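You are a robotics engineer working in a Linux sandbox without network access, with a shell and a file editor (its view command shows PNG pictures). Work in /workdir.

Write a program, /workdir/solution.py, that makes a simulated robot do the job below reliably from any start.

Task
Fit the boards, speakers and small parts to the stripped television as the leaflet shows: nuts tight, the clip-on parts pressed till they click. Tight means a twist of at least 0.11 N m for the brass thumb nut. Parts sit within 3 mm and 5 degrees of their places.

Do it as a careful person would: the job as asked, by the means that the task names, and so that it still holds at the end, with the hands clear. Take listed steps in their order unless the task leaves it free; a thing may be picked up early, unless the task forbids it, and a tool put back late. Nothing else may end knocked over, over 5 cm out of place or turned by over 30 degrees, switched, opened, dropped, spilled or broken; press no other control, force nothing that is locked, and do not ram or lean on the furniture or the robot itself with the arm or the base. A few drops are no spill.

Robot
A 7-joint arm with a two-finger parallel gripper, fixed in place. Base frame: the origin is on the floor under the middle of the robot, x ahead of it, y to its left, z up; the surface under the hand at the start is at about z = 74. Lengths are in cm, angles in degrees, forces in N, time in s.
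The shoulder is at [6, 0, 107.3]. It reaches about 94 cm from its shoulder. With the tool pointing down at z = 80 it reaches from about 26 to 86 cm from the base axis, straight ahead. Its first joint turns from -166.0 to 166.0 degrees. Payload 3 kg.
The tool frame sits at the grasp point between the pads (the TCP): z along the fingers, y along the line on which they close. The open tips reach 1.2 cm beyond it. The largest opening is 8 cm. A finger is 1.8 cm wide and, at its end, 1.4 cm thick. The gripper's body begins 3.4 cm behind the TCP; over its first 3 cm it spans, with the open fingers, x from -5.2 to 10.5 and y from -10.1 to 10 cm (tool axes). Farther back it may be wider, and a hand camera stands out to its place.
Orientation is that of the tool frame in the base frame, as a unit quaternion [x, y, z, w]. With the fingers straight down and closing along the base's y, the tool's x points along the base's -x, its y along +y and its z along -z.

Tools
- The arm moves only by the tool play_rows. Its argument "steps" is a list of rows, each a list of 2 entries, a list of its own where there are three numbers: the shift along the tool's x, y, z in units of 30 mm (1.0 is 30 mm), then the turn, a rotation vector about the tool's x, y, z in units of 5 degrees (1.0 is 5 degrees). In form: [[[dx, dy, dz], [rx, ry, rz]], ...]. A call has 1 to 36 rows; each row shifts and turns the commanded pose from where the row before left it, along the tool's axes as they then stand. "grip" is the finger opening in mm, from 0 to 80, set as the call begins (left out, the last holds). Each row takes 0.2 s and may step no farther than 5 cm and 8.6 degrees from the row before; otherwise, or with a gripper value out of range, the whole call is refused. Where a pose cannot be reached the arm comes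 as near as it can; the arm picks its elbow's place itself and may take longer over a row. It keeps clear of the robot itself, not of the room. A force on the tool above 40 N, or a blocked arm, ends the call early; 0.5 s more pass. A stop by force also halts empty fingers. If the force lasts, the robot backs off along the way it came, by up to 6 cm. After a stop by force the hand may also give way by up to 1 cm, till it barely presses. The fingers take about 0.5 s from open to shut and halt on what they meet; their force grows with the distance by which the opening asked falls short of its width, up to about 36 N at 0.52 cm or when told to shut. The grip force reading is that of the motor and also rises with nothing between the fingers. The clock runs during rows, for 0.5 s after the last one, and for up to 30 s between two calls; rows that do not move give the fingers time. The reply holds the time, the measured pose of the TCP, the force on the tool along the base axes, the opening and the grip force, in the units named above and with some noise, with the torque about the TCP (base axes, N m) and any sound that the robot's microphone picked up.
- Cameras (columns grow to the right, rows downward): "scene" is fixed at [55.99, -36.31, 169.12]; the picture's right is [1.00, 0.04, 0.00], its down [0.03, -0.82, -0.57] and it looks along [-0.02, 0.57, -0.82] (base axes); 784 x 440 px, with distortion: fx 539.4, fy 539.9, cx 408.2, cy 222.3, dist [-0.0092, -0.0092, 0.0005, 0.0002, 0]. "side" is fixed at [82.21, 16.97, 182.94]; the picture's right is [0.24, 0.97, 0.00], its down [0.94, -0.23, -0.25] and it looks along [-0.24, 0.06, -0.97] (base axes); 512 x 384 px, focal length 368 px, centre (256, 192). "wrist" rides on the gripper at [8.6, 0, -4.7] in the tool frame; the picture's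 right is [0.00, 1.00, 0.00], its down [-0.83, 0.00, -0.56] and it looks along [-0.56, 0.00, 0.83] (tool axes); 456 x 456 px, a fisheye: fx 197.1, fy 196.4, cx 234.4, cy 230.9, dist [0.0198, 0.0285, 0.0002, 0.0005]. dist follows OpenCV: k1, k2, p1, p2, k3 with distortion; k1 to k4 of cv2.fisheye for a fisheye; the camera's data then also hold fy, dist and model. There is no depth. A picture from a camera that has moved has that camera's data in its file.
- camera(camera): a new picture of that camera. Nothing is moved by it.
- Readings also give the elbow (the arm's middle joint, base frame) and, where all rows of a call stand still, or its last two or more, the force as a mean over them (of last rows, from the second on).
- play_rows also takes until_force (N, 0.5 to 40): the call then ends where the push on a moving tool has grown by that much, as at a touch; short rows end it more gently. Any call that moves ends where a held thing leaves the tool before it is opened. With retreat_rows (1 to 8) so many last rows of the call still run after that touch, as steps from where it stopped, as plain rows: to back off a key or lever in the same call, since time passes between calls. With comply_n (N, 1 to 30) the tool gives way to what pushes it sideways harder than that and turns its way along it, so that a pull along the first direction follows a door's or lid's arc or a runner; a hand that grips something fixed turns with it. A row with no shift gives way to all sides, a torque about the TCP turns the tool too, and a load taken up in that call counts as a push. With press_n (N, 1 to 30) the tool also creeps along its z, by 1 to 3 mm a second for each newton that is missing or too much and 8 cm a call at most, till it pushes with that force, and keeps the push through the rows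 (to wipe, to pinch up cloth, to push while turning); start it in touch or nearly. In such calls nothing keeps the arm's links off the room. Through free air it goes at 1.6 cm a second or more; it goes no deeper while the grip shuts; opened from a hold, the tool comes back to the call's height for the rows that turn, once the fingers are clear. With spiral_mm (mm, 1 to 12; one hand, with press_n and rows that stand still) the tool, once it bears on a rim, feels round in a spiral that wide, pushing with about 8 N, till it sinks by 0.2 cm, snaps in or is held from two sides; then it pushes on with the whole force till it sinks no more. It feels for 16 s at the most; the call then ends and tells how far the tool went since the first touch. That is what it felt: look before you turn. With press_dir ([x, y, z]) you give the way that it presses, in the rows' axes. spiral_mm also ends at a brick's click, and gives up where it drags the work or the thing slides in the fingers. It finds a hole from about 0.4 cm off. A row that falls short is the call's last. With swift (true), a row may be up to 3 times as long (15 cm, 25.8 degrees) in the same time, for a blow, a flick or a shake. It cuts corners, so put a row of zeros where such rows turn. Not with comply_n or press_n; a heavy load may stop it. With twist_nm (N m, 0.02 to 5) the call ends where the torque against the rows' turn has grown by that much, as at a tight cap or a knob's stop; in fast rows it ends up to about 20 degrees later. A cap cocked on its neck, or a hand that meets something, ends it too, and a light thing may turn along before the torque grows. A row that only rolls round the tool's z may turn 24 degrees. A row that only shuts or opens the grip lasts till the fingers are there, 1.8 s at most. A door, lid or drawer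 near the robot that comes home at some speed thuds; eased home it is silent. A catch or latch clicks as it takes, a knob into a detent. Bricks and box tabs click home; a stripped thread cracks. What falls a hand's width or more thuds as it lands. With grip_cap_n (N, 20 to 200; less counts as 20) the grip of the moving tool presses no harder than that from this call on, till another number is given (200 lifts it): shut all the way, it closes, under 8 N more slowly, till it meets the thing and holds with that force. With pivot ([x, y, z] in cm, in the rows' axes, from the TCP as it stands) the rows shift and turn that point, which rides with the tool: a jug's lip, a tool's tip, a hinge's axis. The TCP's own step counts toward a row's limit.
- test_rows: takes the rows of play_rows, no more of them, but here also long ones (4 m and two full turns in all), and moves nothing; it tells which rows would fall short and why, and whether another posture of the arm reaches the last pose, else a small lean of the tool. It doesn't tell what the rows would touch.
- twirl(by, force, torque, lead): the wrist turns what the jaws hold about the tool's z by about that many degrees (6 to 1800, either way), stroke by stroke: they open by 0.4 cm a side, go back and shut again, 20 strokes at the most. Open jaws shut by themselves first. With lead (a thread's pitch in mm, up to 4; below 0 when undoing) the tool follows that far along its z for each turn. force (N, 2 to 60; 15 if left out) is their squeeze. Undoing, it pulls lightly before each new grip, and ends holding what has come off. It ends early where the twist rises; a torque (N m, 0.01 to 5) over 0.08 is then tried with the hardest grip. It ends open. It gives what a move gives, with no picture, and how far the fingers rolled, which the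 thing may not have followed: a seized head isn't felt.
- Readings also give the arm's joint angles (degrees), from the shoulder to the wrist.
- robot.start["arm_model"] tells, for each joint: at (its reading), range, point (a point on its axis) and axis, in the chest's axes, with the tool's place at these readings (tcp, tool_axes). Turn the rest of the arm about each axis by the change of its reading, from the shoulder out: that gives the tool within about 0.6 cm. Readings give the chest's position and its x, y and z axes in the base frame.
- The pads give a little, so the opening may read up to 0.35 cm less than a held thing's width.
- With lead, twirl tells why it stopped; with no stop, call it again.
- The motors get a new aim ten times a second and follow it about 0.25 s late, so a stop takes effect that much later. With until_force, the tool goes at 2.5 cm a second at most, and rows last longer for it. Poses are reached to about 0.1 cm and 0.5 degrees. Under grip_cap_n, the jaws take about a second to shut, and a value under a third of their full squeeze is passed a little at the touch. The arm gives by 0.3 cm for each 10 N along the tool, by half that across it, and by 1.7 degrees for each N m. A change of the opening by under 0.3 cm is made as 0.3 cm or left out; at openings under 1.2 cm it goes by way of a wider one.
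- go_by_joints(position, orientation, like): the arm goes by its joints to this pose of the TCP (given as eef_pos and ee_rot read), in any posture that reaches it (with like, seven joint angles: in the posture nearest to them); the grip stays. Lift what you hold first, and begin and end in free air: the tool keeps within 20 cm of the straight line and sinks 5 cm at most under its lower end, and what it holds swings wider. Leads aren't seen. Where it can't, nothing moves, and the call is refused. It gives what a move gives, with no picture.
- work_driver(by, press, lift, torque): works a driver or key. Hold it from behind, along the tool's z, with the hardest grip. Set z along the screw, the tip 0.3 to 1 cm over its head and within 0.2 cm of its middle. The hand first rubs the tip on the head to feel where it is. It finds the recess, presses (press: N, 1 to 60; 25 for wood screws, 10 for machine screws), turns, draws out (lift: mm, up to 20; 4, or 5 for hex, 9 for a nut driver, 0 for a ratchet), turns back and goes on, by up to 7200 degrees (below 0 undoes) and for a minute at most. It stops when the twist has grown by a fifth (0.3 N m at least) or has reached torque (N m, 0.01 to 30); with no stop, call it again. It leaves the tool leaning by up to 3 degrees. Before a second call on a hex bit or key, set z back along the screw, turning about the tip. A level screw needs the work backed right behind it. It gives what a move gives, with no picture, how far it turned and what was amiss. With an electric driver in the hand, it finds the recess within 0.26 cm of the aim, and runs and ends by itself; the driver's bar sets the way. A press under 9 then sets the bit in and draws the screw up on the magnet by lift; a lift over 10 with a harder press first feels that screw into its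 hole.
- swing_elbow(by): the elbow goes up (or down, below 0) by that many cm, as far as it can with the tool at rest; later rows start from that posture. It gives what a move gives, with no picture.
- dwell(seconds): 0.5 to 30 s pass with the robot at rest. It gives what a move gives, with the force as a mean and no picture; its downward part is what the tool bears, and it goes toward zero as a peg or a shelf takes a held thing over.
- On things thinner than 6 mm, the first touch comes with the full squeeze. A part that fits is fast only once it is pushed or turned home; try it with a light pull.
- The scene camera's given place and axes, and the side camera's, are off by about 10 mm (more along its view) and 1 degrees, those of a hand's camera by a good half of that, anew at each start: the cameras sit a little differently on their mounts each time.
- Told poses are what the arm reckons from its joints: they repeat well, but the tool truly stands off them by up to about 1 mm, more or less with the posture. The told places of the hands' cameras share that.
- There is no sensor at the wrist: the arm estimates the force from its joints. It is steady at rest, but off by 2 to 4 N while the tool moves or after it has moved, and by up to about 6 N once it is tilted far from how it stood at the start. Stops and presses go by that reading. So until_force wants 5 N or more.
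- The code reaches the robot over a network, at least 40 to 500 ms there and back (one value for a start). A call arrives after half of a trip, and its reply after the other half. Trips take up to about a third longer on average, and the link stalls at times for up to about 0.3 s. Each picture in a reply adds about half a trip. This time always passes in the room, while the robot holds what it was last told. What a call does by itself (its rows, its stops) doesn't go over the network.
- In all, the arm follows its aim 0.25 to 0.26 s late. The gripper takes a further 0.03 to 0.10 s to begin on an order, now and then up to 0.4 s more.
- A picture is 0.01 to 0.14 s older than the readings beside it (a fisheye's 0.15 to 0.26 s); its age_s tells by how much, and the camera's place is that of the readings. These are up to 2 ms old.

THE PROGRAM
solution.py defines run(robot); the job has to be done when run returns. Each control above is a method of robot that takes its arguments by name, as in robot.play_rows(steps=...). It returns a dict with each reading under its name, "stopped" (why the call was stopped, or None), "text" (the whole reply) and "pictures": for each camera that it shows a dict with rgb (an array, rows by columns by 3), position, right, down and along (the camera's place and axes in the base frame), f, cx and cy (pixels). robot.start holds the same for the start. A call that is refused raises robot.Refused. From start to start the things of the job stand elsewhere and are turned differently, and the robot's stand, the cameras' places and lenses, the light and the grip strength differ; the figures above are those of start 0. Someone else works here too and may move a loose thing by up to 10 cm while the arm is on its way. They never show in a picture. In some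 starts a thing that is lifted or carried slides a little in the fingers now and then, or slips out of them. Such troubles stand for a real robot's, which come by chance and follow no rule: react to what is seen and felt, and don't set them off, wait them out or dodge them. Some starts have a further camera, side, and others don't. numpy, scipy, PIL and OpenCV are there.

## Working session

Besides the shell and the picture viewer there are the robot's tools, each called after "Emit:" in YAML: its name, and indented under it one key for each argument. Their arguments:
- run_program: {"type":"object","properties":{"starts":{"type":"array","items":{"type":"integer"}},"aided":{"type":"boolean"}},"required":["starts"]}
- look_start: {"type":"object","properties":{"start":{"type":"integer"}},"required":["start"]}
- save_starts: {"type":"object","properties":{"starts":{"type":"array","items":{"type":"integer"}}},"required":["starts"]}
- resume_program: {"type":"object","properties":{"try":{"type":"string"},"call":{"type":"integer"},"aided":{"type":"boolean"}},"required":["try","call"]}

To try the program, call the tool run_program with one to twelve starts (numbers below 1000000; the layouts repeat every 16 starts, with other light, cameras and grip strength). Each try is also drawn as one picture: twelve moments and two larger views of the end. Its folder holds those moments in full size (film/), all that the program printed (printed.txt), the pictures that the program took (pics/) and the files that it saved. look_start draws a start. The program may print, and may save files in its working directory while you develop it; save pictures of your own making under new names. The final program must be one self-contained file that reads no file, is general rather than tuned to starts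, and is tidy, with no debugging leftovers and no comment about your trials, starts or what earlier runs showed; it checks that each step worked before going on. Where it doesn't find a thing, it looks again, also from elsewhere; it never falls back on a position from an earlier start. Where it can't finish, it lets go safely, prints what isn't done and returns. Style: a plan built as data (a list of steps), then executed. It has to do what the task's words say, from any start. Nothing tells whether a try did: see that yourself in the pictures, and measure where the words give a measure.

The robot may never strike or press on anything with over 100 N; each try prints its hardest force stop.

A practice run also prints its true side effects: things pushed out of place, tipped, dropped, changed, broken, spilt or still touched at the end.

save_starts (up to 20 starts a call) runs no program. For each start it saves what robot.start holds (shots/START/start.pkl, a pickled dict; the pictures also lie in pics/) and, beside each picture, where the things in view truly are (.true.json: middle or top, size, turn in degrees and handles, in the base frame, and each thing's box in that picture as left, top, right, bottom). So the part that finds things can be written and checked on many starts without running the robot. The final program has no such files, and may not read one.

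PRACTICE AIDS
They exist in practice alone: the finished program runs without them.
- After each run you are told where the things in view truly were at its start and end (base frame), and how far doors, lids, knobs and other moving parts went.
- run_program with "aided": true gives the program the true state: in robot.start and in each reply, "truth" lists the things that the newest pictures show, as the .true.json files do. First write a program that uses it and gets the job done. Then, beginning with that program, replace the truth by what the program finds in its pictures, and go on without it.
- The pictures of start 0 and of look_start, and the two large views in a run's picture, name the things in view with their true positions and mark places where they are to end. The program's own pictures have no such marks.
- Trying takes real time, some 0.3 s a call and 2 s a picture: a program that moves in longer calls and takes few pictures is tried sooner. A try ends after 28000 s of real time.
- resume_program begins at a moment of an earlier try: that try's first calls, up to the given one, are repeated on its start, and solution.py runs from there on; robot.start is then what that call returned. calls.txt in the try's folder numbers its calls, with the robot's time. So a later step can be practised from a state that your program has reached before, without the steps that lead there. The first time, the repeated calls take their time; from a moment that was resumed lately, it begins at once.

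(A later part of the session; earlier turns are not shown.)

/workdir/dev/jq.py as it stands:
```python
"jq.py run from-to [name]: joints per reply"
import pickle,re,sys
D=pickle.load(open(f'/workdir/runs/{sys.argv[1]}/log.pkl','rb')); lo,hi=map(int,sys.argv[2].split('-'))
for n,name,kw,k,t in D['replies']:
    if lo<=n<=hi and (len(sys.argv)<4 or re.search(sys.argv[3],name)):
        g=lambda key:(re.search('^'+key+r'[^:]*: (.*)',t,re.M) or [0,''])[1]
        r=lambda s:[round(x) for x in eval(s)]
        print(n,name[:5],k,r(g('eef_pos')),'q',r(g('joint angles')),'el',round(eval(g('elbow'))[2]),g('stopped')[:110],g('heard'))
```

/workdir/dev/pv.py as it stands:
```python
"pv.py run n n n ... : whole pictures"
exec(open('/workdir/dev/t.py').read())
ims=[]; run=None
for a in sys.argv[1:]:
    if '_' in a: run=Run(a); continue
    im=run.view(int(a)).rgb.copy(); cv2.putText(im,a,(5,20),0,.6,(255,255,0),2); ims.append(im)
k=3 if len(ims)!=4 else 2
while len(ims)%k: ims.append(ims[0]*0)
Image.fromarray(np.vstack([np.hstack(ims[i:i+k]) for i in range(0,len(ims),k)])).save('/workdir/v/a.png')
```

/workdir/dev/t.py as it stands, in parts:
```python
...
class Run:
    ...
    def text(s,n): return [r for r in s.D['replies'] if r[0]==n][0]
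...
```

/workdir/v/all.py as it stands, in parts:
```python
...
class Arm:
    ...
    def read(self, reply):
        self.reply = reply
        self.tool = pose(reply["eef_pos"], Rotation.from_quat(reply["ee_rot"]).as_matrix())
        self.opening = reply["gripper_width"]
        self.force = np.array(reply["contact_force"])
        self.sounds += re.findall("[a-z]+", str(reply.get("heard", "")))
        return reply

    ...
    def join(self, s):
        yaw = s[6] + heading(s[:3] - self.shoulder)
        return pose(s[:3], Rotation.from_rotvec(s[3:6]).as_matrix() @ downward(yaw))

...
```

View /workdir/v/a.png

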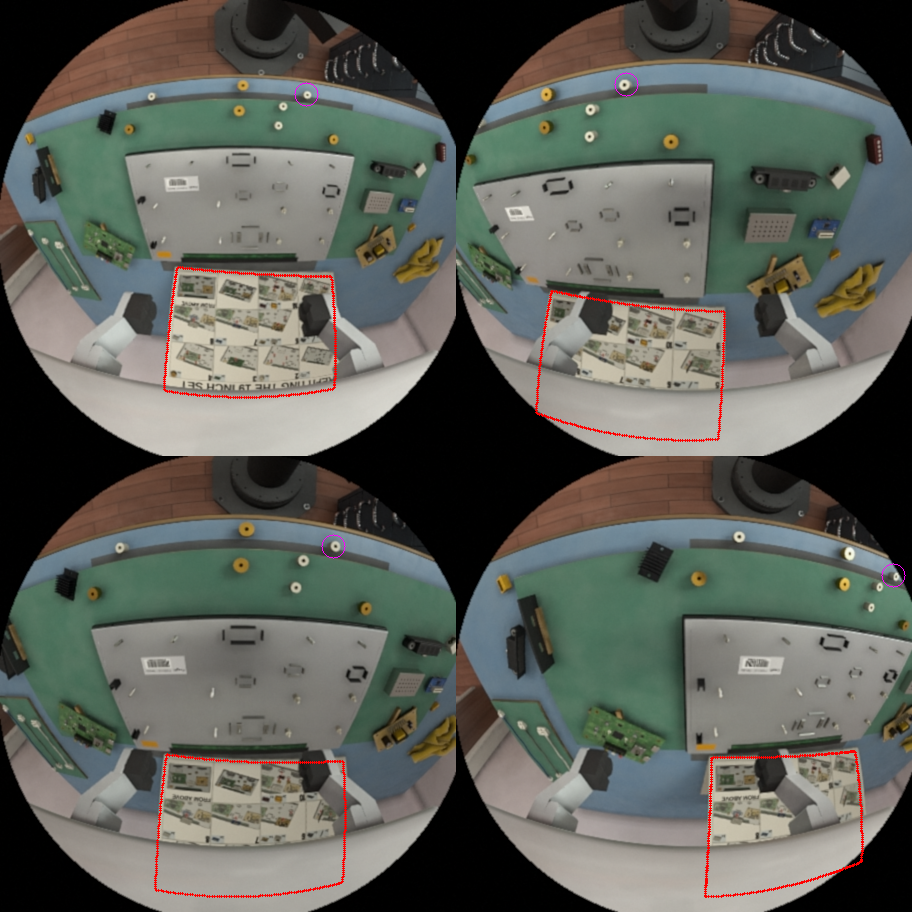

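```bash
cd /workdir/dev; cat > c_cl.py <<'E'
import re,glob,sys,collections
C=collections.defaultdict(list)
for d in sorted(sum((glob.glob('/workdir/runs/'+a) for a in sys.argv[1:]),[])):
    name=None; seq=[]
    for l in list(open(d+'/dev.txt'))+['0 0 == 99 end 0']:
        m=re.match(r' *\d+ +\d+ == (\d+) (.*) \d+',l)
        if m:
            if name and seq: C[name].append(''.join(seq))
            name=m[2]; seq=[]
        m=re.match(r' *\d+ +\d+ (press (\w+)|down|spiral)',l)
        if m and 'snap' in l: seq.append((m[2] or m[1][0]))
        elif m and m[2]=='on': seq.append('-')
for k,v in C.items(): print(k,collections.Counter(v).most_common())
E
python c_cl.py '020*' '023*'; python lg.py 023_start11 11 11 . | cut -c1-150 | tail -22 | head -14;  python lg.py 023_start15 9 9 . | cut -c1-170 | head -40
```

```text
socket plate [('18', 17), ('12', 1)]
heat sink [('18', 9), ('24', 8), ('s', 1)]
mains inlet [('30', 11), ('24', 6), ('-30', 1)]
supply board [('24', 10), ('18', 7)]
tin shield [('24', 11), ('30', 5), ('18', 2)]
speaker [('24', 29), ('30', 4), ('-30', 1), ('18', 1), ('-24', 1)]
cable saddle [('18', 18), ('-18', 5), ('s', 3), ('12', 2), ('24', 2), ('-12', 1), ('1818', 1), ('-', 1), ('2418', 1)]
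key block [('s', 8), ('d', 7), ('12', 2)]
520 1531 open [-1.2 -.5 -.4] ['snap']
527 1545 identify mains inlet 1.09/0.56/0.11 t0/0 e[0 0 .1]
529 1554 pick axY o2.9 G[0 0 2.1] sl0 tilt0 c-.02 share .57 moved [-.04 .02 .01]
533 1560 shut 1.73 for 1.74 [.02 .03 .08 0 -.1 -.4] 39.7
536 1565 held .48>0.48 [-.03 .04 -.08 -.5 .6 .2] t1/0 e[-.1 0 .1]
536 1565 tv .56 [-.02 .04 .] [.03 -.2 -.2]
539 1568 over [.02 .09 .86] .63
540 1571 down [-.02 -.05 .21] F[-1. 0 .] w1.73 stop 9
541 1573 press 12 [54.74 19.96 78.55] F[-5. -2. 12.] w1.73
542 1576 press 18 [54.75 19.98 78.54] F[-8. -2. 19.] w1.73
543 1578 press 24 [54.76 19.99 78.54] F[-9. -3. 24.] w1.73
544 1581 press 30 [54.77 20 78.44] F[-10 -3. 29.] w1.73
545 1583 press on [54.79 20.01 78.44] F[-12. -4. 34.] w1.73
547 1586 open [-.7 -.1 -.4] []
# 023_start15
445 1361 == 9 socket plate 2251
451 1373 identify socket plate 1.42/0.74/1.42 t0
453 1380 pick axX o1.6 G[0 0 2.8] sl0 tilt0 c-.17 share .68 moved [-.01 -.01 .02]
457 1385 shut .36 for .4 [0 .01 .07 .5 .2 -.1] 35.1
460 1391 held .59>0.69 [0 -.01 .41 -.1 -4.8 .2] t5
460 1391 tv .58 [0 .04 .06] [.06 -.08 -.2]
463 1394 over [0 -.01 2.03] 1.73
464 1396 down [.01 -.01 1.99] F[-1. 1. 3.] w0.31 stop 4
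465 1404 spiral [.07 -.1 1.49] F[-1. 2. -.] w0.31 stop 10 SANK {went [.06, -.1, -.45], }
466 1412 spiral [-.16 -.06 1.47] F[1. 1. 1.] w0.31 stop 10 SANK {went [-.26, .04, .0], }
469 1416 held .74>0.74 [-.01 -.01 .07 .3 .2 .2] t0
469 1416 tv .54 [.01 -.01 .01] [.08 -.09 -.2]
472 1419 over [.05 .01 2.03] 1.73
473 1421 down [.05 0 1.72] F[0 1. 1.] w0.31 stop 6
474 1431 spiral [-.05 -.26 1.38] F[0 1. -2.] w0.31 stop 10 SANK {went [-.1, -.3, -.33], }
475 1446 spiral [-.8 -.84 1.41] F[-1. 0 10.] w0.31 {went [-.76, -.58, .04]}
478 1450 held .67>0.67 [0 .01 0 0 2. -.] t2
478 1450 tv .53 [.04 -.04 -.01] [.13 -.07 -.2]
481 1453 over [-.02 -.01 2.02] 1.73
482 1456 down [.03 .05 1.43] F[0 1. -.] w0.31 stop 9
483 1472 spiral [-1.05 -.54 1.38] F[10 1. 7.] w0.33 {went [-1.07, -.63, .01]}
484 1474 trouble the socket plate does not go into its place .31
487 1479 set down 1.39 [-1.9 .3 2.5]
488 1481 open [-.5 .8 -.1] []
495 1495 identify socket plate 1.33/0.67/1.33 t0
497 1502 pick axX o1.6 G[0 0 2.8] sl0 tilt0 c-.17 share .80 moved [.03 .01 .]
501 1508 shut .36 for .4 [.02 0 -.04 -.3 .3 .3] 34.3
504 1513 held .86>0.86 [-.03 .01 .06 0 -.2 .] t0
504 1513 tv .57 [.02 .06 .05] [.11 -.06 -.1]
507 1517 over [-.03 .03 2.03] 1.73
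508 1521 down [.01 .03 .03] F[-1. 1. 1.] w0.36 stop 20
509 1524 press 12 [61.77 18.29 79.31] F[-2. 0 11.] w0.36
510 1526 press 18 [61.74 18.26 79.23] F[-7. -2. 17.] w0.36 {'heard': 'snap'}
512 1529 open [-.3 .2 -.9] ['snap']
517 1537 tv .49 [.02 .02 .04] [.12 -.07 -.]
517 1537 check .56/0.65 [-.06 -.03 -.06 .6 .4 -.3] t1 ['snap']
```

```bash
cd /workdir/dev; export OMP_NUM_THREADS=1 OPENBLAS_NUM_THREADS=1; python lg.py 023_start15 12 12 . | cut -c1-170 | head -14; python lg.py 023_start15 17 18 'pick|block|ident|shut' | cut -c1-170 | head -24; python lg.py 023_start9 4 4 . | cut -c1-170 | head -14; python pv.py 023_start15 760 774 787 800
```

```text
# 023_start15
594 1702 == 12 supply board 2791
600 1714 identify supply board 1.11/0.51/0.33 t0/0 e[0 0 -.]
602 1720 pick axY o3.9 G[.2 0 2.9] sl0 tilt0 c0.53 share .52 moved [.03 -.01 .06]
606 1726 shut 2.76 for 2.66 [.02 -.07 0 0 .2 .4] 34.8
608 1735 trouble the arm did not get where it was sent (stop 36: the held thing left the tool; the commanded pose is now the measured one) .0
615 1746 identify supply board 1.01/0.45/0.33 t7/7 e[.1 0 -.]
617 1750 pick axY o3.9 G[-.2 0 2.9] sl0 tilt7 c0.11 share .50 moved [0 -.04 .03]
621 1756 shut 2.76 for 2.66 [0 -.05 -.05 0 -.5 -.1] 35.0
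624 1760 held .41>0.41 [.02 .01 -.01 -.1 .6 .1] t1/1 e[.1 -.1 .1]
624 1760 tv .56 [-.02 -.02 -.01] [.1 -.09 -.1]
627 1765 over [.05 -.03 1.06] .73
628 1767 down [.07 -.02 .24] F[-1. 1. 2.] w2.76 stop 10
629 1784 spiral [-.14 -.45 .23] F[-9. -10 9.] w2.76 {went [-.18, -.45, .01]}
# 023_start15
752 2026 == 17 cable saddle 3251
758 2039 identify cable saddle 1.06/0.51/0.16 t1
760 2046 pick axX o2.7 G[0 0 2.6] sl0 tilt1 c1.46 share .55 moved [-.01 .03 .01]
763 2050 blocked .5610721855306507 [.8 .7 .8]
772 2064 identify cable saddle 1.06/0.53/0.32 t0
774 2070 pick axX o2.7 G[0 0 2.6] sl0 tilt0 c1.48 share .55 moved [.02 0 .03]
777 2075 blocked .5043348185921569 [-.1 .6 1.7]
785 2087 identify cable saddle 1.06/0.54/0.31 t0
787 2094 pick axX o2.7 G[0 -.6 2.5] sl22 tilt22 c3.31 share .41 moved [0 .02 .02]
790 2098 blocked .5082804882419037 [1.4 1. -.3]
798 2110 identify cable saddle 1.07/0.51/0.25 t1
800 2117 pick axX o2.7 G[0 .6 2.5] sl22 tilt22 c3.49 share .38 moved [.01 -.01 .]
803 2121 blocked .5215411836197908 [1.4 1. .9]
811 2133 identify cable saddle 1.06/0.54/0.35 t1
813 2140 pick axX o2.7 G[0 0 2.6] sl0 tilt1 c4.37 share .53 moved [0 -.01 .01]
817 2146 shut 2.11 for 2.18 [-.03 -.03 .03 -.2 .2 -.2] 35.3
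834 2181 == 18 cable saddle 3455
840 2195 identify cable saddle 1.15/0.53/0.46 t99
842 2201 pick axX o3.0 G[0 -1.3 1.2] sl68 tilt31 c2.22 share .57 moved [.01 -.02 .01]
846 2207 shut 2.15 for 2.18 [-.01 .01 -.04 0 .3 -.5] 34.8
857 2236 identify cable saddle 1.18/0.55/0.28 t0
859 2242 pick axX o3.0 G[0 -.2 1.8] sl0 tilt0 c0.33 share .56 moved [.01 -.03 .04]
863 2247 shut 2.15 for 2.18 [-.07 -.04 .01 -.2 .4 -.2] 35.0
# 023_start9
206 480 == 4 main board 834
212 492 identify main board 1.07/0.32/0.41 t9/10 e[.1 -.1 -.1]
214 498 pick axY o2.1 G[0 -3. 1.7] sl12 tilt8 c1.81 share .42 moved [.01 -.01 .05]
218 503 shut 1.24 for 1.26 [-.01 -.02 0 -.1 .1 -.2] 44.1
219 505 trouble the main board slipped out of the fingers .0
226 516 identify main board 1.14/0.43/0.44 t9/10 e[.1 -.1 -.1]
228 526 pick axY o2.1 G[0 -3. 1.7] sl12 tilt8 c1.81 share .45 moved [0 -.03 .11]
232 532 shut 1.24 for 1.26 [.03 .01 -.03 -.3 -.2 .3] 44.0
235 538 held .48>0.48 [.02 0 -.03 .5 0 -.4] t0/0 e[0 -.1 -.]
235 538 tv .59 [.02 .02 -.07] [.06 0 -.1]
238 544 over [0 -.04 .93] .7
239 546 down [0 -.03 -.05] F[0 -1. -1.] w1.24 stop 11
240 549 press 12 [53.61 29.4 79.36] F[-4. -4. 12.] w1.24
```

View /workdir/v/a.png

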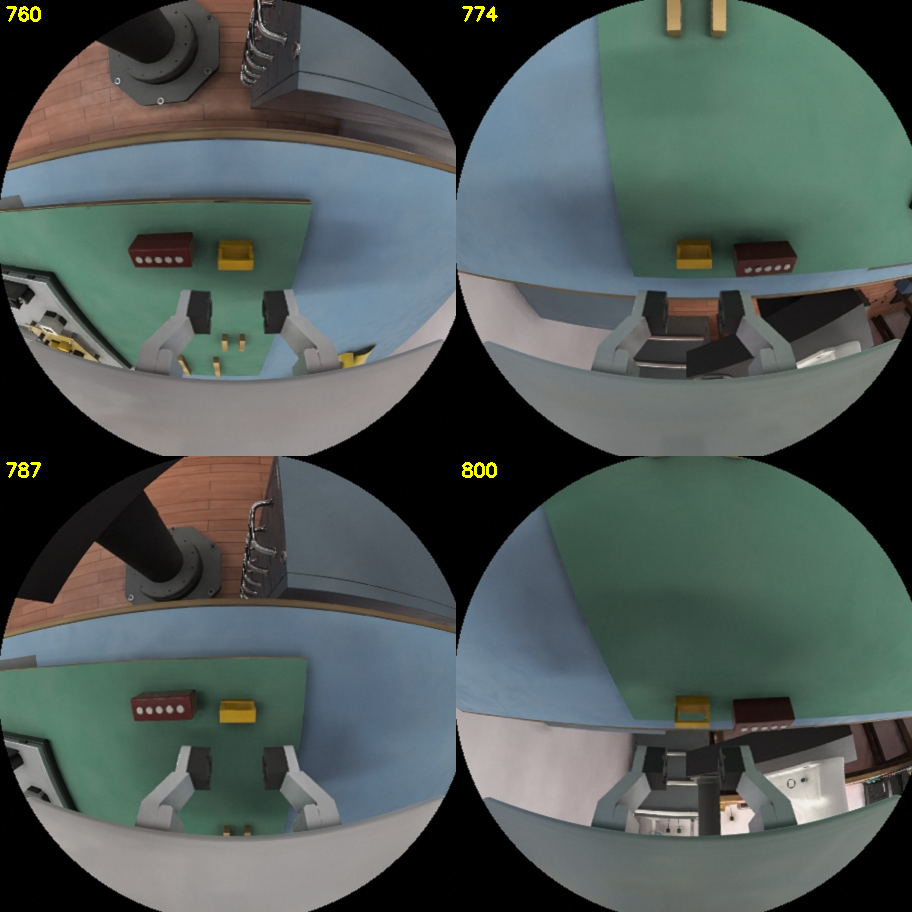

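```bash
cd /workdir/dev; export OMP_NUM_THREADS=1 OPENBLAS_NUM_THREADS=1; python pv.py 023_start15 460 469 478 504; python jq.py 023_start15 456-462 | cut -c1-150; python - <<'E'
exec(open('/workdir/dev/t.py').read())
import re
R=Run('023_start15')
for n in range(457,466):
    try: t=R.text(n)[4]; print(n,re.findall('gripper_width: (.*)',t),re.findall('eef_pos: (.*)',t))
    except: pass
E
```

```text
456 play_ 3 [68, -7, 78] q [-9, 40, 2, 108, -3, 32, -49] el 126  
457 play_ 4 [68, -7, 78] q [-9, 40, 2, 108, -3, 32, -49] el 126  
458 play_ 5 [68, -7, 80] q [-9, 37, 2, 109, -3, 34, -50] el 128  
459 play_ 17 [62, 18, 82] q [11, 29, 6, 119, -6, 32, -23] el 131  
461 play_ 1 [62, 18, 82] q [14, 30, 5, 116, -8, 39, -20] el 131  
462 play_ 1 [62, 18, 82] q [13, 31, 5, 116, -7, 39, -21] el 130  
457 ['0.36'] ['[68.36, -7.36, 77.51]']
458 ['0.31'] ['[68.31, -7.37, 80.01]']
459 ['0.31'] ['[61.72, 18.25, 82.26]']
461 ['0.31'] ['[61.72, 18.26, 82.22]']
462 ['0.31'] ['[61.71, 18.26, 81.8]']
463 ['0.31'] ['[61.68, 18.27, 81.58]']
464 ['0.31'] ['[61.69, 18.27, 81.54]']
465 ['0.31'] ['[61.75, 18.18, 81.04]']
```

View /workdir/v/a.png

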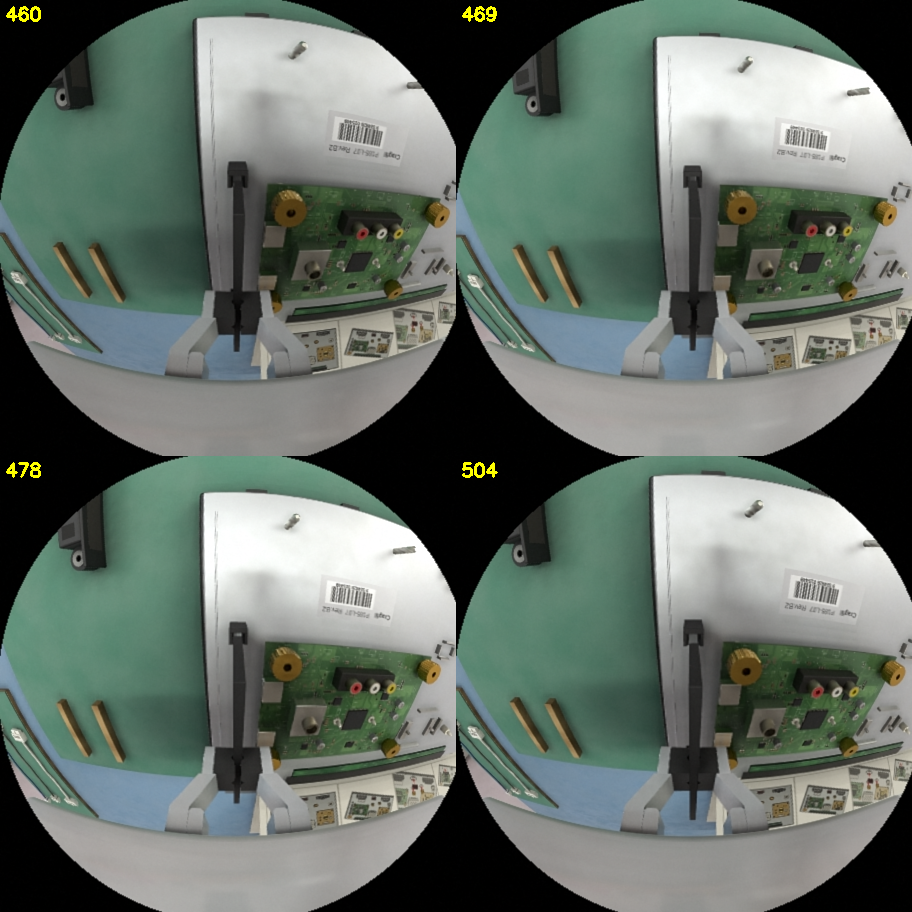

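```bash
cd /workdir; ls; ls dev; wc -l dev/m*.py; cat dev/build.py
```

```text
dev
pics
runs
shots
solution.py
start0
v
ba.py
bak
base.py
build.py
c_b.py
c_cal.py
c_cl.py
c_d.py
c_d2.py
c_find.py
c_held.py
c_id.py
c_plan.py
c_q.py
c_sp.py
c_st.py
dp.py
e1.py
e10.py
e11.py
e12.py
e13.py
e14.py
e15.py
e16.py
e2.py
e3.py
e4.py
e5.py
e6.py
e7.py
e8.py
e9.py
f_parts.py
f_parts2.py
f_tv.py
jq.py
lg.py
m0_core.py
m1_arm.py
m1b_stuff.py
m2_solid.py
m2b_models.py
m2c_parts.py
m3_find.py
m3b_search.py
m3c_parts.py
m4_world.py
m5_hand.py
m6_eyes.py
m7_find.py
m8_handle.py
m9_fit.py
pv.py
rp.py
shapes.py
show.py
t.py
x_rec.py
   151 dev/m0_core.py
   165 dev/m1_arm.py
    46 dev/m1b_stuff.py
   249 dev/m2_solid.py
    32 dev/m2b_models.py
    12 dev/m2c_parts.py
    46 dev/m3_find.py
   111 dev/m3b_search.py
   142 dev/m3c_parts.py
   187 dev/m4_world.py
   268 dev/m5_hand.py
   158 dev/m6_eyes.py
    84 dev/m7_find.py
   158 dev/m8_handle.py
   257 dev/m9_fit.py
  2066 total
"build.py [extra dev files...]: modules + extras -> solution.py"
import sys,glob
files=sorted(glob.glob('/workdir/dev/m[0-9]*_*.py')); dev=len(sys.argv)>1
if dev: files+=['/workdir/dev/x_rec.py']+['/workdir/dev/'+a for a in sys.argv[1:]]
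src='\n'.join(open(f).read().strip('\n')+'\n\n' for f in files).rstrip('\n')+'\n'
if not dev: src=''.join(l for l in src.splitlines(True) if not l.rstrip().endswith('#dev'))
compile(src,'solution.py','exec'); open('/workdir/solution.py','w').write(src); print(len(src.splitlines()),'lines')
```

```bash
cd /workdir/dev; cat m0_core.py m1_arm.py m1b_stuff.py
```

```text
"""Refit the stripped television as its leaflet shows.

Everything is found with the wrist camera by fitting simple solid models to its pictures.
Lengths are in cm and poses are 4 x 4 matrices in the robot's base frame unless said otherwise.
"""
import collections
import contextlib
import functools
import itertools
import math
import re

import cv2
import numpy as np
from scipy.ndimage import distance_transform_edt
from scipy.spatial.transform import Rotation

X, Y, Z = np.eye(3)


class Trouble(Exception):
    """A step did not come off; the message says how."""


# ---------------------------------------------------------------- geometry

def unit(v):
    v = np.asarray(v, float)
    return v / (np.linalg.norm(v, axis=-1, keepdims=True) + 1e-12)


def turn(axis, degrees):
    return Rotation.from_rotvec(np.asarray(axis, float) * math.radians(degrees)).as_matrix()


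def pose(place=(0, 0, 0), axes=None):
    T = np.eye(4)
    T[:3, 3] = place
    if axes is not None:
        T[:3, :3] = axes
    return T


def inverse(T):
    return pose(-T[:3, :3].T @ T[:3, 3], T[:3, :3].T)


def apply(T, points):
    return np.asarray(points, float) @ T[:3, :3].T + T[:3, 3]


def shifted(T, by):
    return pose(T[:3, 3] + by, T[:3, :3])


def raised(T, by):
    return shifted(T, Z * by)


def twist(six):
    """The pose for a shift and a rotation vector."""
    return pose(six[:3], Rotation.from_rotvec(six[3:6]).as_matrix())


def gap(A, B):
    """Distance and angle (degrees) between two poses."""
    cosine = (np.trace(A[:3, :3].T @ B[:3, :3]) - 1) / 2
    return np.linalg.norm(A[:3, 3] - B[:3, 3]), math.degrees(math.acos(np.clip(cosine, -1, 1)))


def angle(a, b):
    return math.degrees(math.acos(np.clip(unit(a) @ unit(b), -1, 1)))


def swing(a, b):
    """The smallest rotation that takes direction a to direction b, as a rotation vector."""
    return unit(np.cross(a, b)) * math.radians(angle(a, b))


def heading(v):
    return math.degrees(math.atan2(v[1], v[0]))


def downward(yaw):
    """Axes of the tool pointing down with its x (the camera's side) along a heading."""
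    return turn(Z, yaw) @ np.diag([1.0, -1.0, -1.0])


# ---------------------------------------------------------------- pictures

class View:
    """A picture of the wrist camera. `told` is its told pose, `tool` the TCP's pose then."""

    def __init__(self, picture, tool, opening, mount):
        self.rgb = np.asarray(picture["rgb"])
        u, _, vt = np.linalg.svd(np.array([picture[k] for k in ("right", "down", "along")]).T)
        self.told = pose(apply(tool, CAMERA), u @ vt)
        self.tool, self.opening = tool, opening
        self.focal = np.array([picture["f"], picture.get("fy", picture["f"])])
        self.centre = np.array([picture["cx"], picture["cy"]])
        self.bend = [float(k) for k in picture["dist"][:4]]
        self.correct(mount)

    def correct(self, mount):
        """Apply the calibration: shift and turn of the camera, scale and shift of its picture."""
        self.T = self.told @ twist(mount)
        self.eye = self.T[:3, 3]
        self.f = self.focal * (1 + mount[6])
        self.c = self.centre + mount[7:9]
        self.bundle = None

    def stretch(self, theta):
        t2, k = theta * theta, self.bend
        return 1 + t2 * (k[0] + t2 * (k[1] + t2 * (k[2] + t2 * k[3])))

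    def pixel(self, q):
        """Column and row of points that are given in the camera's frame."""
        r = np.hypot(q[..., 0], q[..., 1]) + 1e-9
        theta = np.minimum(np.arctan2(r, q[..., 2]), 1.5)
        scale = theta * self.stretch(theta) / r
        return [q[..., k] * scale * float(self.f[k]) + float(self.c[k]) for k in (0, 1)]

    def project(self, points):
        return np.stack(self.pixel((points - self.eye) @ self.T[:3, :3]), -1)

    def rays(self, pixels):
        m = (np.asarray(pixels, float) - self.c) / self.f
        bent = np.hypot(m[..., 0], m[..., 1]) + 1e-9
        theta = bent
        for _ in range(10):
            theta = bent / self.stretch(theta)
        q = np.concatenate([m * (np.sin(theta) / bent)[..., None], np.cos(theta)[..., None]], -1)
        return q @ self.T[:3, :3].T


def sample(image, pixels):
    """Bilinear lookup of an image at an array of pixel positions."""
    flat = np.asarray(pixels, np.float32).reshape(-1, 2)
    count, width = len(flat), 512
    padded = np.zeros((count // width + 1, width, 2), np.float32)
    padded.reshape(-1, 2)[:count] = flat
    out = cv2.remap(image, padded, None, cv2.INTER_LINEAR)
    return out.reshape(-1, *image.shape[2:])[:count].reshape(*pixels.shape[:-1], *image.shape[2:])


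def plane_grid(T, x0, x1, y0, y1, step):
    """Points of a regular grid on the xy plane of T; rows run along y."""
    xs, ys = np.meshgrid(np.arange(x0, x1, step), np.arange(y0, y1, step))
    return apply(T, np.stack([xs, ys, np.zeros_like(xs)], -1))


# ---------------------------------------------------------------- the arm

STILL = [[0, 0, 0], [0, 0, 0]]
CAMERA = np.array([8.6, 0, -4.7])   # in the tool's frame


class Linkage:
    """The arm's joints, to tell beforehand which poses it takes with its elbow up."""

    def __init__(self, start):
        model, chest = start["arm_model"], np.array(start["chest position"])
        self.readings, self.limits = np.radians(model["at"]), np.radians(model["range"])
        self.points, self.axes = np.array(model["point"]) + chest, unit(model["axis"])
        self.tool = pose(model["tcp"] + chest, np.array(model["tool_axes"]).T)
        self.shoulder = self.points[1]

    def forward(self, joints):
        """The tool's pose, and a point on each joint's axis and its direction."""
        spins = Rotation.from_rotvec(self.axes * (joints - self.readings)[:, None]).as_matrix()
        T, points, axes = np.eye(4), np.empty((7, 3)), np.empty((7, 3))
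        for k, (point, spin) in enumerate(zip(self.points, spins)):
            points[k], axes[k] = apply(T, point), T[:3, :3] @ self.axes[k]
            T = T @ pose(point - spin @ point, spin)
        return T @ self.tool, points, axes

    def solve(self, T):
        """Joint angles in degrees for a pose, or None."""
        outward = heading(T[:3, 3] - 15 * T[:3, 2] - self.shoulder)
        roll = (heading(T[:3, 0] * 2 + np.cross(T[:3, 1], -Z)) - outward - 45) % 360 + 45
        joints = np.radians([outward, 45, 0, 90, 0, 45, 180 - roll])
        for _ in range(25):
            now, points, axes = self.forward(joints)
            spin = cv2.Rodrigues(T[:3, :3] @ now[:3, :3].T)[0].ravel()
            miss = np.concatenate([(T[:3, 3] - now[:3, 3]) / 30, spin, [-joints[2]]])
            if abs(miss).max() < 0.002:
                return np.degrees(joints)
            J = np.vstack([np.cross(axes, now[:3, 3] - points).T / 30, axes.T, np.eye(7)[2]])
            change = np.linalg.solve(J.T @ J + 1e-4 * np.eye(7), J.T @ miss)
            joints = np.clip(joints + change / max(1, 2 * abs(change).max()), *self.limits.T)
        return None

    def strain(self, T):
        """0 for an easy pose, more toward the ends of the joints' ranges, infinite out of reach."""
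        joints = self.solve(T) if np.linalg.norm(T[:3, 3] - 21 * T[:3, 2] - self.shoulder) < 83 else None
        if joints is None:
            return math.inf
        spare = np.minimum(joints - np.degrees(self.limits[:, 0]), np.degrees(self.limits[:, 1]) - joints)
        near_end = max(np.max(1 - spare / (20, 8, 20, 12, 20, 25, 30)), (50 - joints[3]) / 15, 0)
        bent_wrist = abs(math.sin(math.radians(joints[4]))) * max(1 - abs(joints[5]) / 50, 0)
        return math.inf if spare[6] < 8 or abs(joints[4]) > 95 else near_end + 2 * bent_wrist


class Arm:
    """Moves the tool through poses and keeps the latest readings."""

    def __init__(self, robot):
        self.robot = robot
        self.linkage = Linkage(robot.start)
        self.shoulder = self.linkage.shoulder
        self.mount = np.zeros(9)
        self.sounds = []
        self.read(robot.start)

    def read(self, reply):
        self.reply = reply
        self.tool = pose(reply["eef_pos"], Rotation.from_quat(reply["ee_rot"]).as_matrix())
        self.opening = reply["gripper_width"]
        self.force = np.array(reply["contact_force"])
        self.sounds += re.findall("[a-z]+", str(reply.get("heard", "")))
        return reply

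    @property
    def clicked(self):
        """Whether a clip has been heard to go home, and not to come out again, since the sounds were cleared."""
        return [sound for sound in self.sounds if sound in ("snap", "pop")][-1:] == ["snap"]

    def split(self, T):
        """A pose as place, lean from straight down, and roll counted from straight outward."""
        lean = swing(-Z, T[:3, 2])
        x = Rotation.from_rotvec(-lean).apply(T[:3, 0])
        roll = (heading(x) - heading(T[:3, 3] - self.shoulder) - 45) % 360 + 45
        return np.concatenate([T[:3, 3], lean, [roll]])

    def join(self, s):
        yaw = s[6] + heading(s[:3] - self.shoulder)
        return pose(s[:3], Rotation.from_rotvec(s[3:6]).as_matrix() @ downward(yaw))

    def between(self, A, B, step, degrees, eased=False):
        """Poses along the straight way from A to B, rolling the way that joint 7 allows."""
        a, b = self.split(A), self.split(B)
        if gap(A, B)[1] < 25:
            b[6] = a[6] + (b[6] - a[6] + 180) % 360 - 180
        ends = [self.join(a + (b - a) * t) for t in np.linspace(0, 1, 5)]
        swept = 4 * max(gap(P, Q)[1] for P, Q in zip(ends, ends[1:]))
        count = max(gap(A, B)[0] / step, swept / degrees) * (1.5 if eased else 1)
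        shares = np.linspace(0, 1, max(1, math.ceil(count)) + 1)[1:]
        if eased:
            shares = shares * shares * (3 - 2 * shares)
        states = a + (b - a) * shares[:, None]
        out = np.vstack([a, b, states])[:, :2] - self.shoulder[:2]
        radii = np.linalg.norm(out, axis=1)
        states[:, :2] += (unit(out) * np.maximum(min(*radii[:2], 36) - radii, 0)[:, None])[2:]
        return [self.join(state) for state in states]

    def rows(self, poses, step, degrees, eased=False, pause=0, start=None):
        rows, last = [], self.tool if start is None else start
        for goal in poses:
            rows += [STILL] * (pause if rows else 0)
            for T in self.between(last, goal, step, degrees, eased):
                D = inverse(last) @ T
                spin = Rotation.from_matrix(D[:3, :3]).as_rotvec(degrees=True)
                rows.append([(D[:3, 3] / 3).tolist(), (spin / 5).tolist()])
                last = T
        return rows

    def play(self, rows, **options):
        """Play any number of rows; False if they were stopped."""
        for at in range(0, len(rows), 36):
            if self.read(self.robot.play_rows(steps=rows[at:at + 36], **options))["stopped"]:
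                return False
        return True

    def go(self, *poses, step=4.5, degrees=8.0, eased=False, rest=0, **options):
        """Move through poses; False if the move was stopped or fell short."""
        done = self.play(self.rows(poses, step, degrees, eased, pause=1) + [STILL] * rest, **options)
        distance, off = gap(self.tool, poses[-1])
        return done and distance < 0.8 and off < 3

    def grip(self, opening):
        return self.play([STILL] * 4, grip=round(10 * float(opening), 1))

    def press(self, force, **options):
        """Push straight down."""
        return self.play([STILL] * 10, press_n=force, press_dir=(-self.tool[2, :3]).tolist(), **options)

    def roll(self, to, pace, **options):
        """Turn the tool about its z till joint 7 reads some angle; a greater one is clockwise from behind."""
        degrees = to - self.reply["joint angles"][6]
        count = max(math.ceil(abs(degrees) / pace), 1)
        return self.play([[[0, 0, 0], [0, 0, degrees / 5 / count]]] * count, **options)

    def lift_elbow(self):
        """Bring the elbow back up if it has wandered aside."""
        joints = self.linkage.solve(self.tool)
        if joints is not None:
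            sunk = self.linkage.forward(np.radians(joints))[1][3, 2] - self.reply["elbow"][2]
            if sunk > 5:
                self.read(self.robot.swing_elbow(by=sunk - 1))

    def untwist(self, height):
        """If the upper arm has rolled far round, rise to a height and take the usual posture there."""
        if abs(self.reply["joint angles"][2]) > 65:
            high = raised(self.tool, max(height - self.tool[2, 3], 0))
            joints = self.linkage.solve(high)
            if joints is not None and self.go(high, eased=True):
                with contextlib.suppress(self.robot.Refused):
                    self.read(self.robot.go_by_joints(
                        position=self.reply["eef_pos"], orientation=self.reply["ee_rot"], like=joints.tolist()))
            log("untwist", joints, self.reply["joint angles"], self.reply["stopped"])  #dev

    def look(self):
        picture = self.robot.camera(camera="wrist")["pictures"]["wrist"]
        return View(picture, self.tool.copy(), self.opening, self.mount)


# ---------------------------------------------------------------- colours

# stuff: usual colour where it faces up, spread of its log brightness and of its hue, whether it mirrors
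LOOKS = {
    "mat": ((75, 110, 98), 0.22, 0.035, False), "table": ((107, 133, 156), 0.25, 0.04, False),
    "steel": ((152, 159, 165), 0.27, 0.035, False), "metal": ((135, 137, 135), 0.3, 0.04, True),
    "black": ((13, 14, 15), 0.38, 0.06, False), "charcoal": ((49, 51, 51), 0.25, 0.04, False),
    "grey": ((78, 82, 84), 0.22, 0.04, False), "white": ((185, 187, 177), 0.25, 0.04, False),
    "brass": ((172, 143, 62), 0.38, 0.06, True), "yellow": ((160, 128, 38), 0.3, 0.06, False),
    "orange": ((155, 115, 38), 0.25, 0.06, False), "red": ((78, 46, 47), 0.27, 0.05, False),
    "green": ((74, 104, 74), 0.23, 0.05, False), "blue": ((44, 72, 116), 0.23, 0.06, False),
    "tan": ((147, 131, 85), 0.22, 0.045, False), "wood": ((125, 108, 72), 0.35, 0.06, False),
    "hole": ((35, 38, 35), 0.5, 0.12, False), "label": ((170, 177, 184), 0.4, 0.04, False),
    "paper": ((200, 198, 178), 0.35, 0.05, False), "unknown": ((90, 90, 90), 0.8, 0.3, False),
}
STUFFS = list(LOOKS)
UNKNOWN = STUFFS.index("unknown")
COLOURS, BRIGHTNESS_SPREAD, HUE_SPREAD, MIRRORS = (np.array(column) for column in zip(*LOOKS.values()))
PLAIN = ~MIRRORS & (BRIGHTNESS_SPREAD < 0.39)


def log_colour(rgb):
    return np.log(np.asarray(rgb, np.float32) + 10)


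def shades(colours):
    """Log colours as brightness and as hue, which is a complex number."""
    r, g, b = np.moveaxis(colours, -1, 0)
    return (r + g + b) / 3, (r - b) * 0.707 + (2 * g - r - b) * 0.408j


def likeness(shade, usual, spread, tint):
    """Log likelihood of shades about a usual one, whose hue may be stronger or paler; a stray one gets 0."""
    strength = abs(usual[1]) + 1e-6
    off = (shade[1] - usual[1]) * (np.conj(usual[1]) + 1e-6) / strength
    along = tint + 0.2 * strength
    misfit = ((shade[0] - usual[0]) / spread) ** 2 + (off.real / along) ** 2 + (off.imag / tint) ** 2
    return np.maximum(-misfit / 2 - np.log(spread * tint * along), 0)


def looks_like(shade, stuff, flank):
    """The likeness to stuffs that face up or, darker, aside."""
    brightness, hue = (a[stuff] for a in shades(log_colour(COLOURS)))
    spread, tint = (a.astype(np.float32)[stuff] for a in (BRIGHTNESS_SPREAD, HUE_SPREAD))
    flank = np.asarray(flank, np.float32)
    return likeness(shade, (brightness - 0.4 * flank, hue), spread + 0.08 * flank, tint + 0.025 * flank)
```

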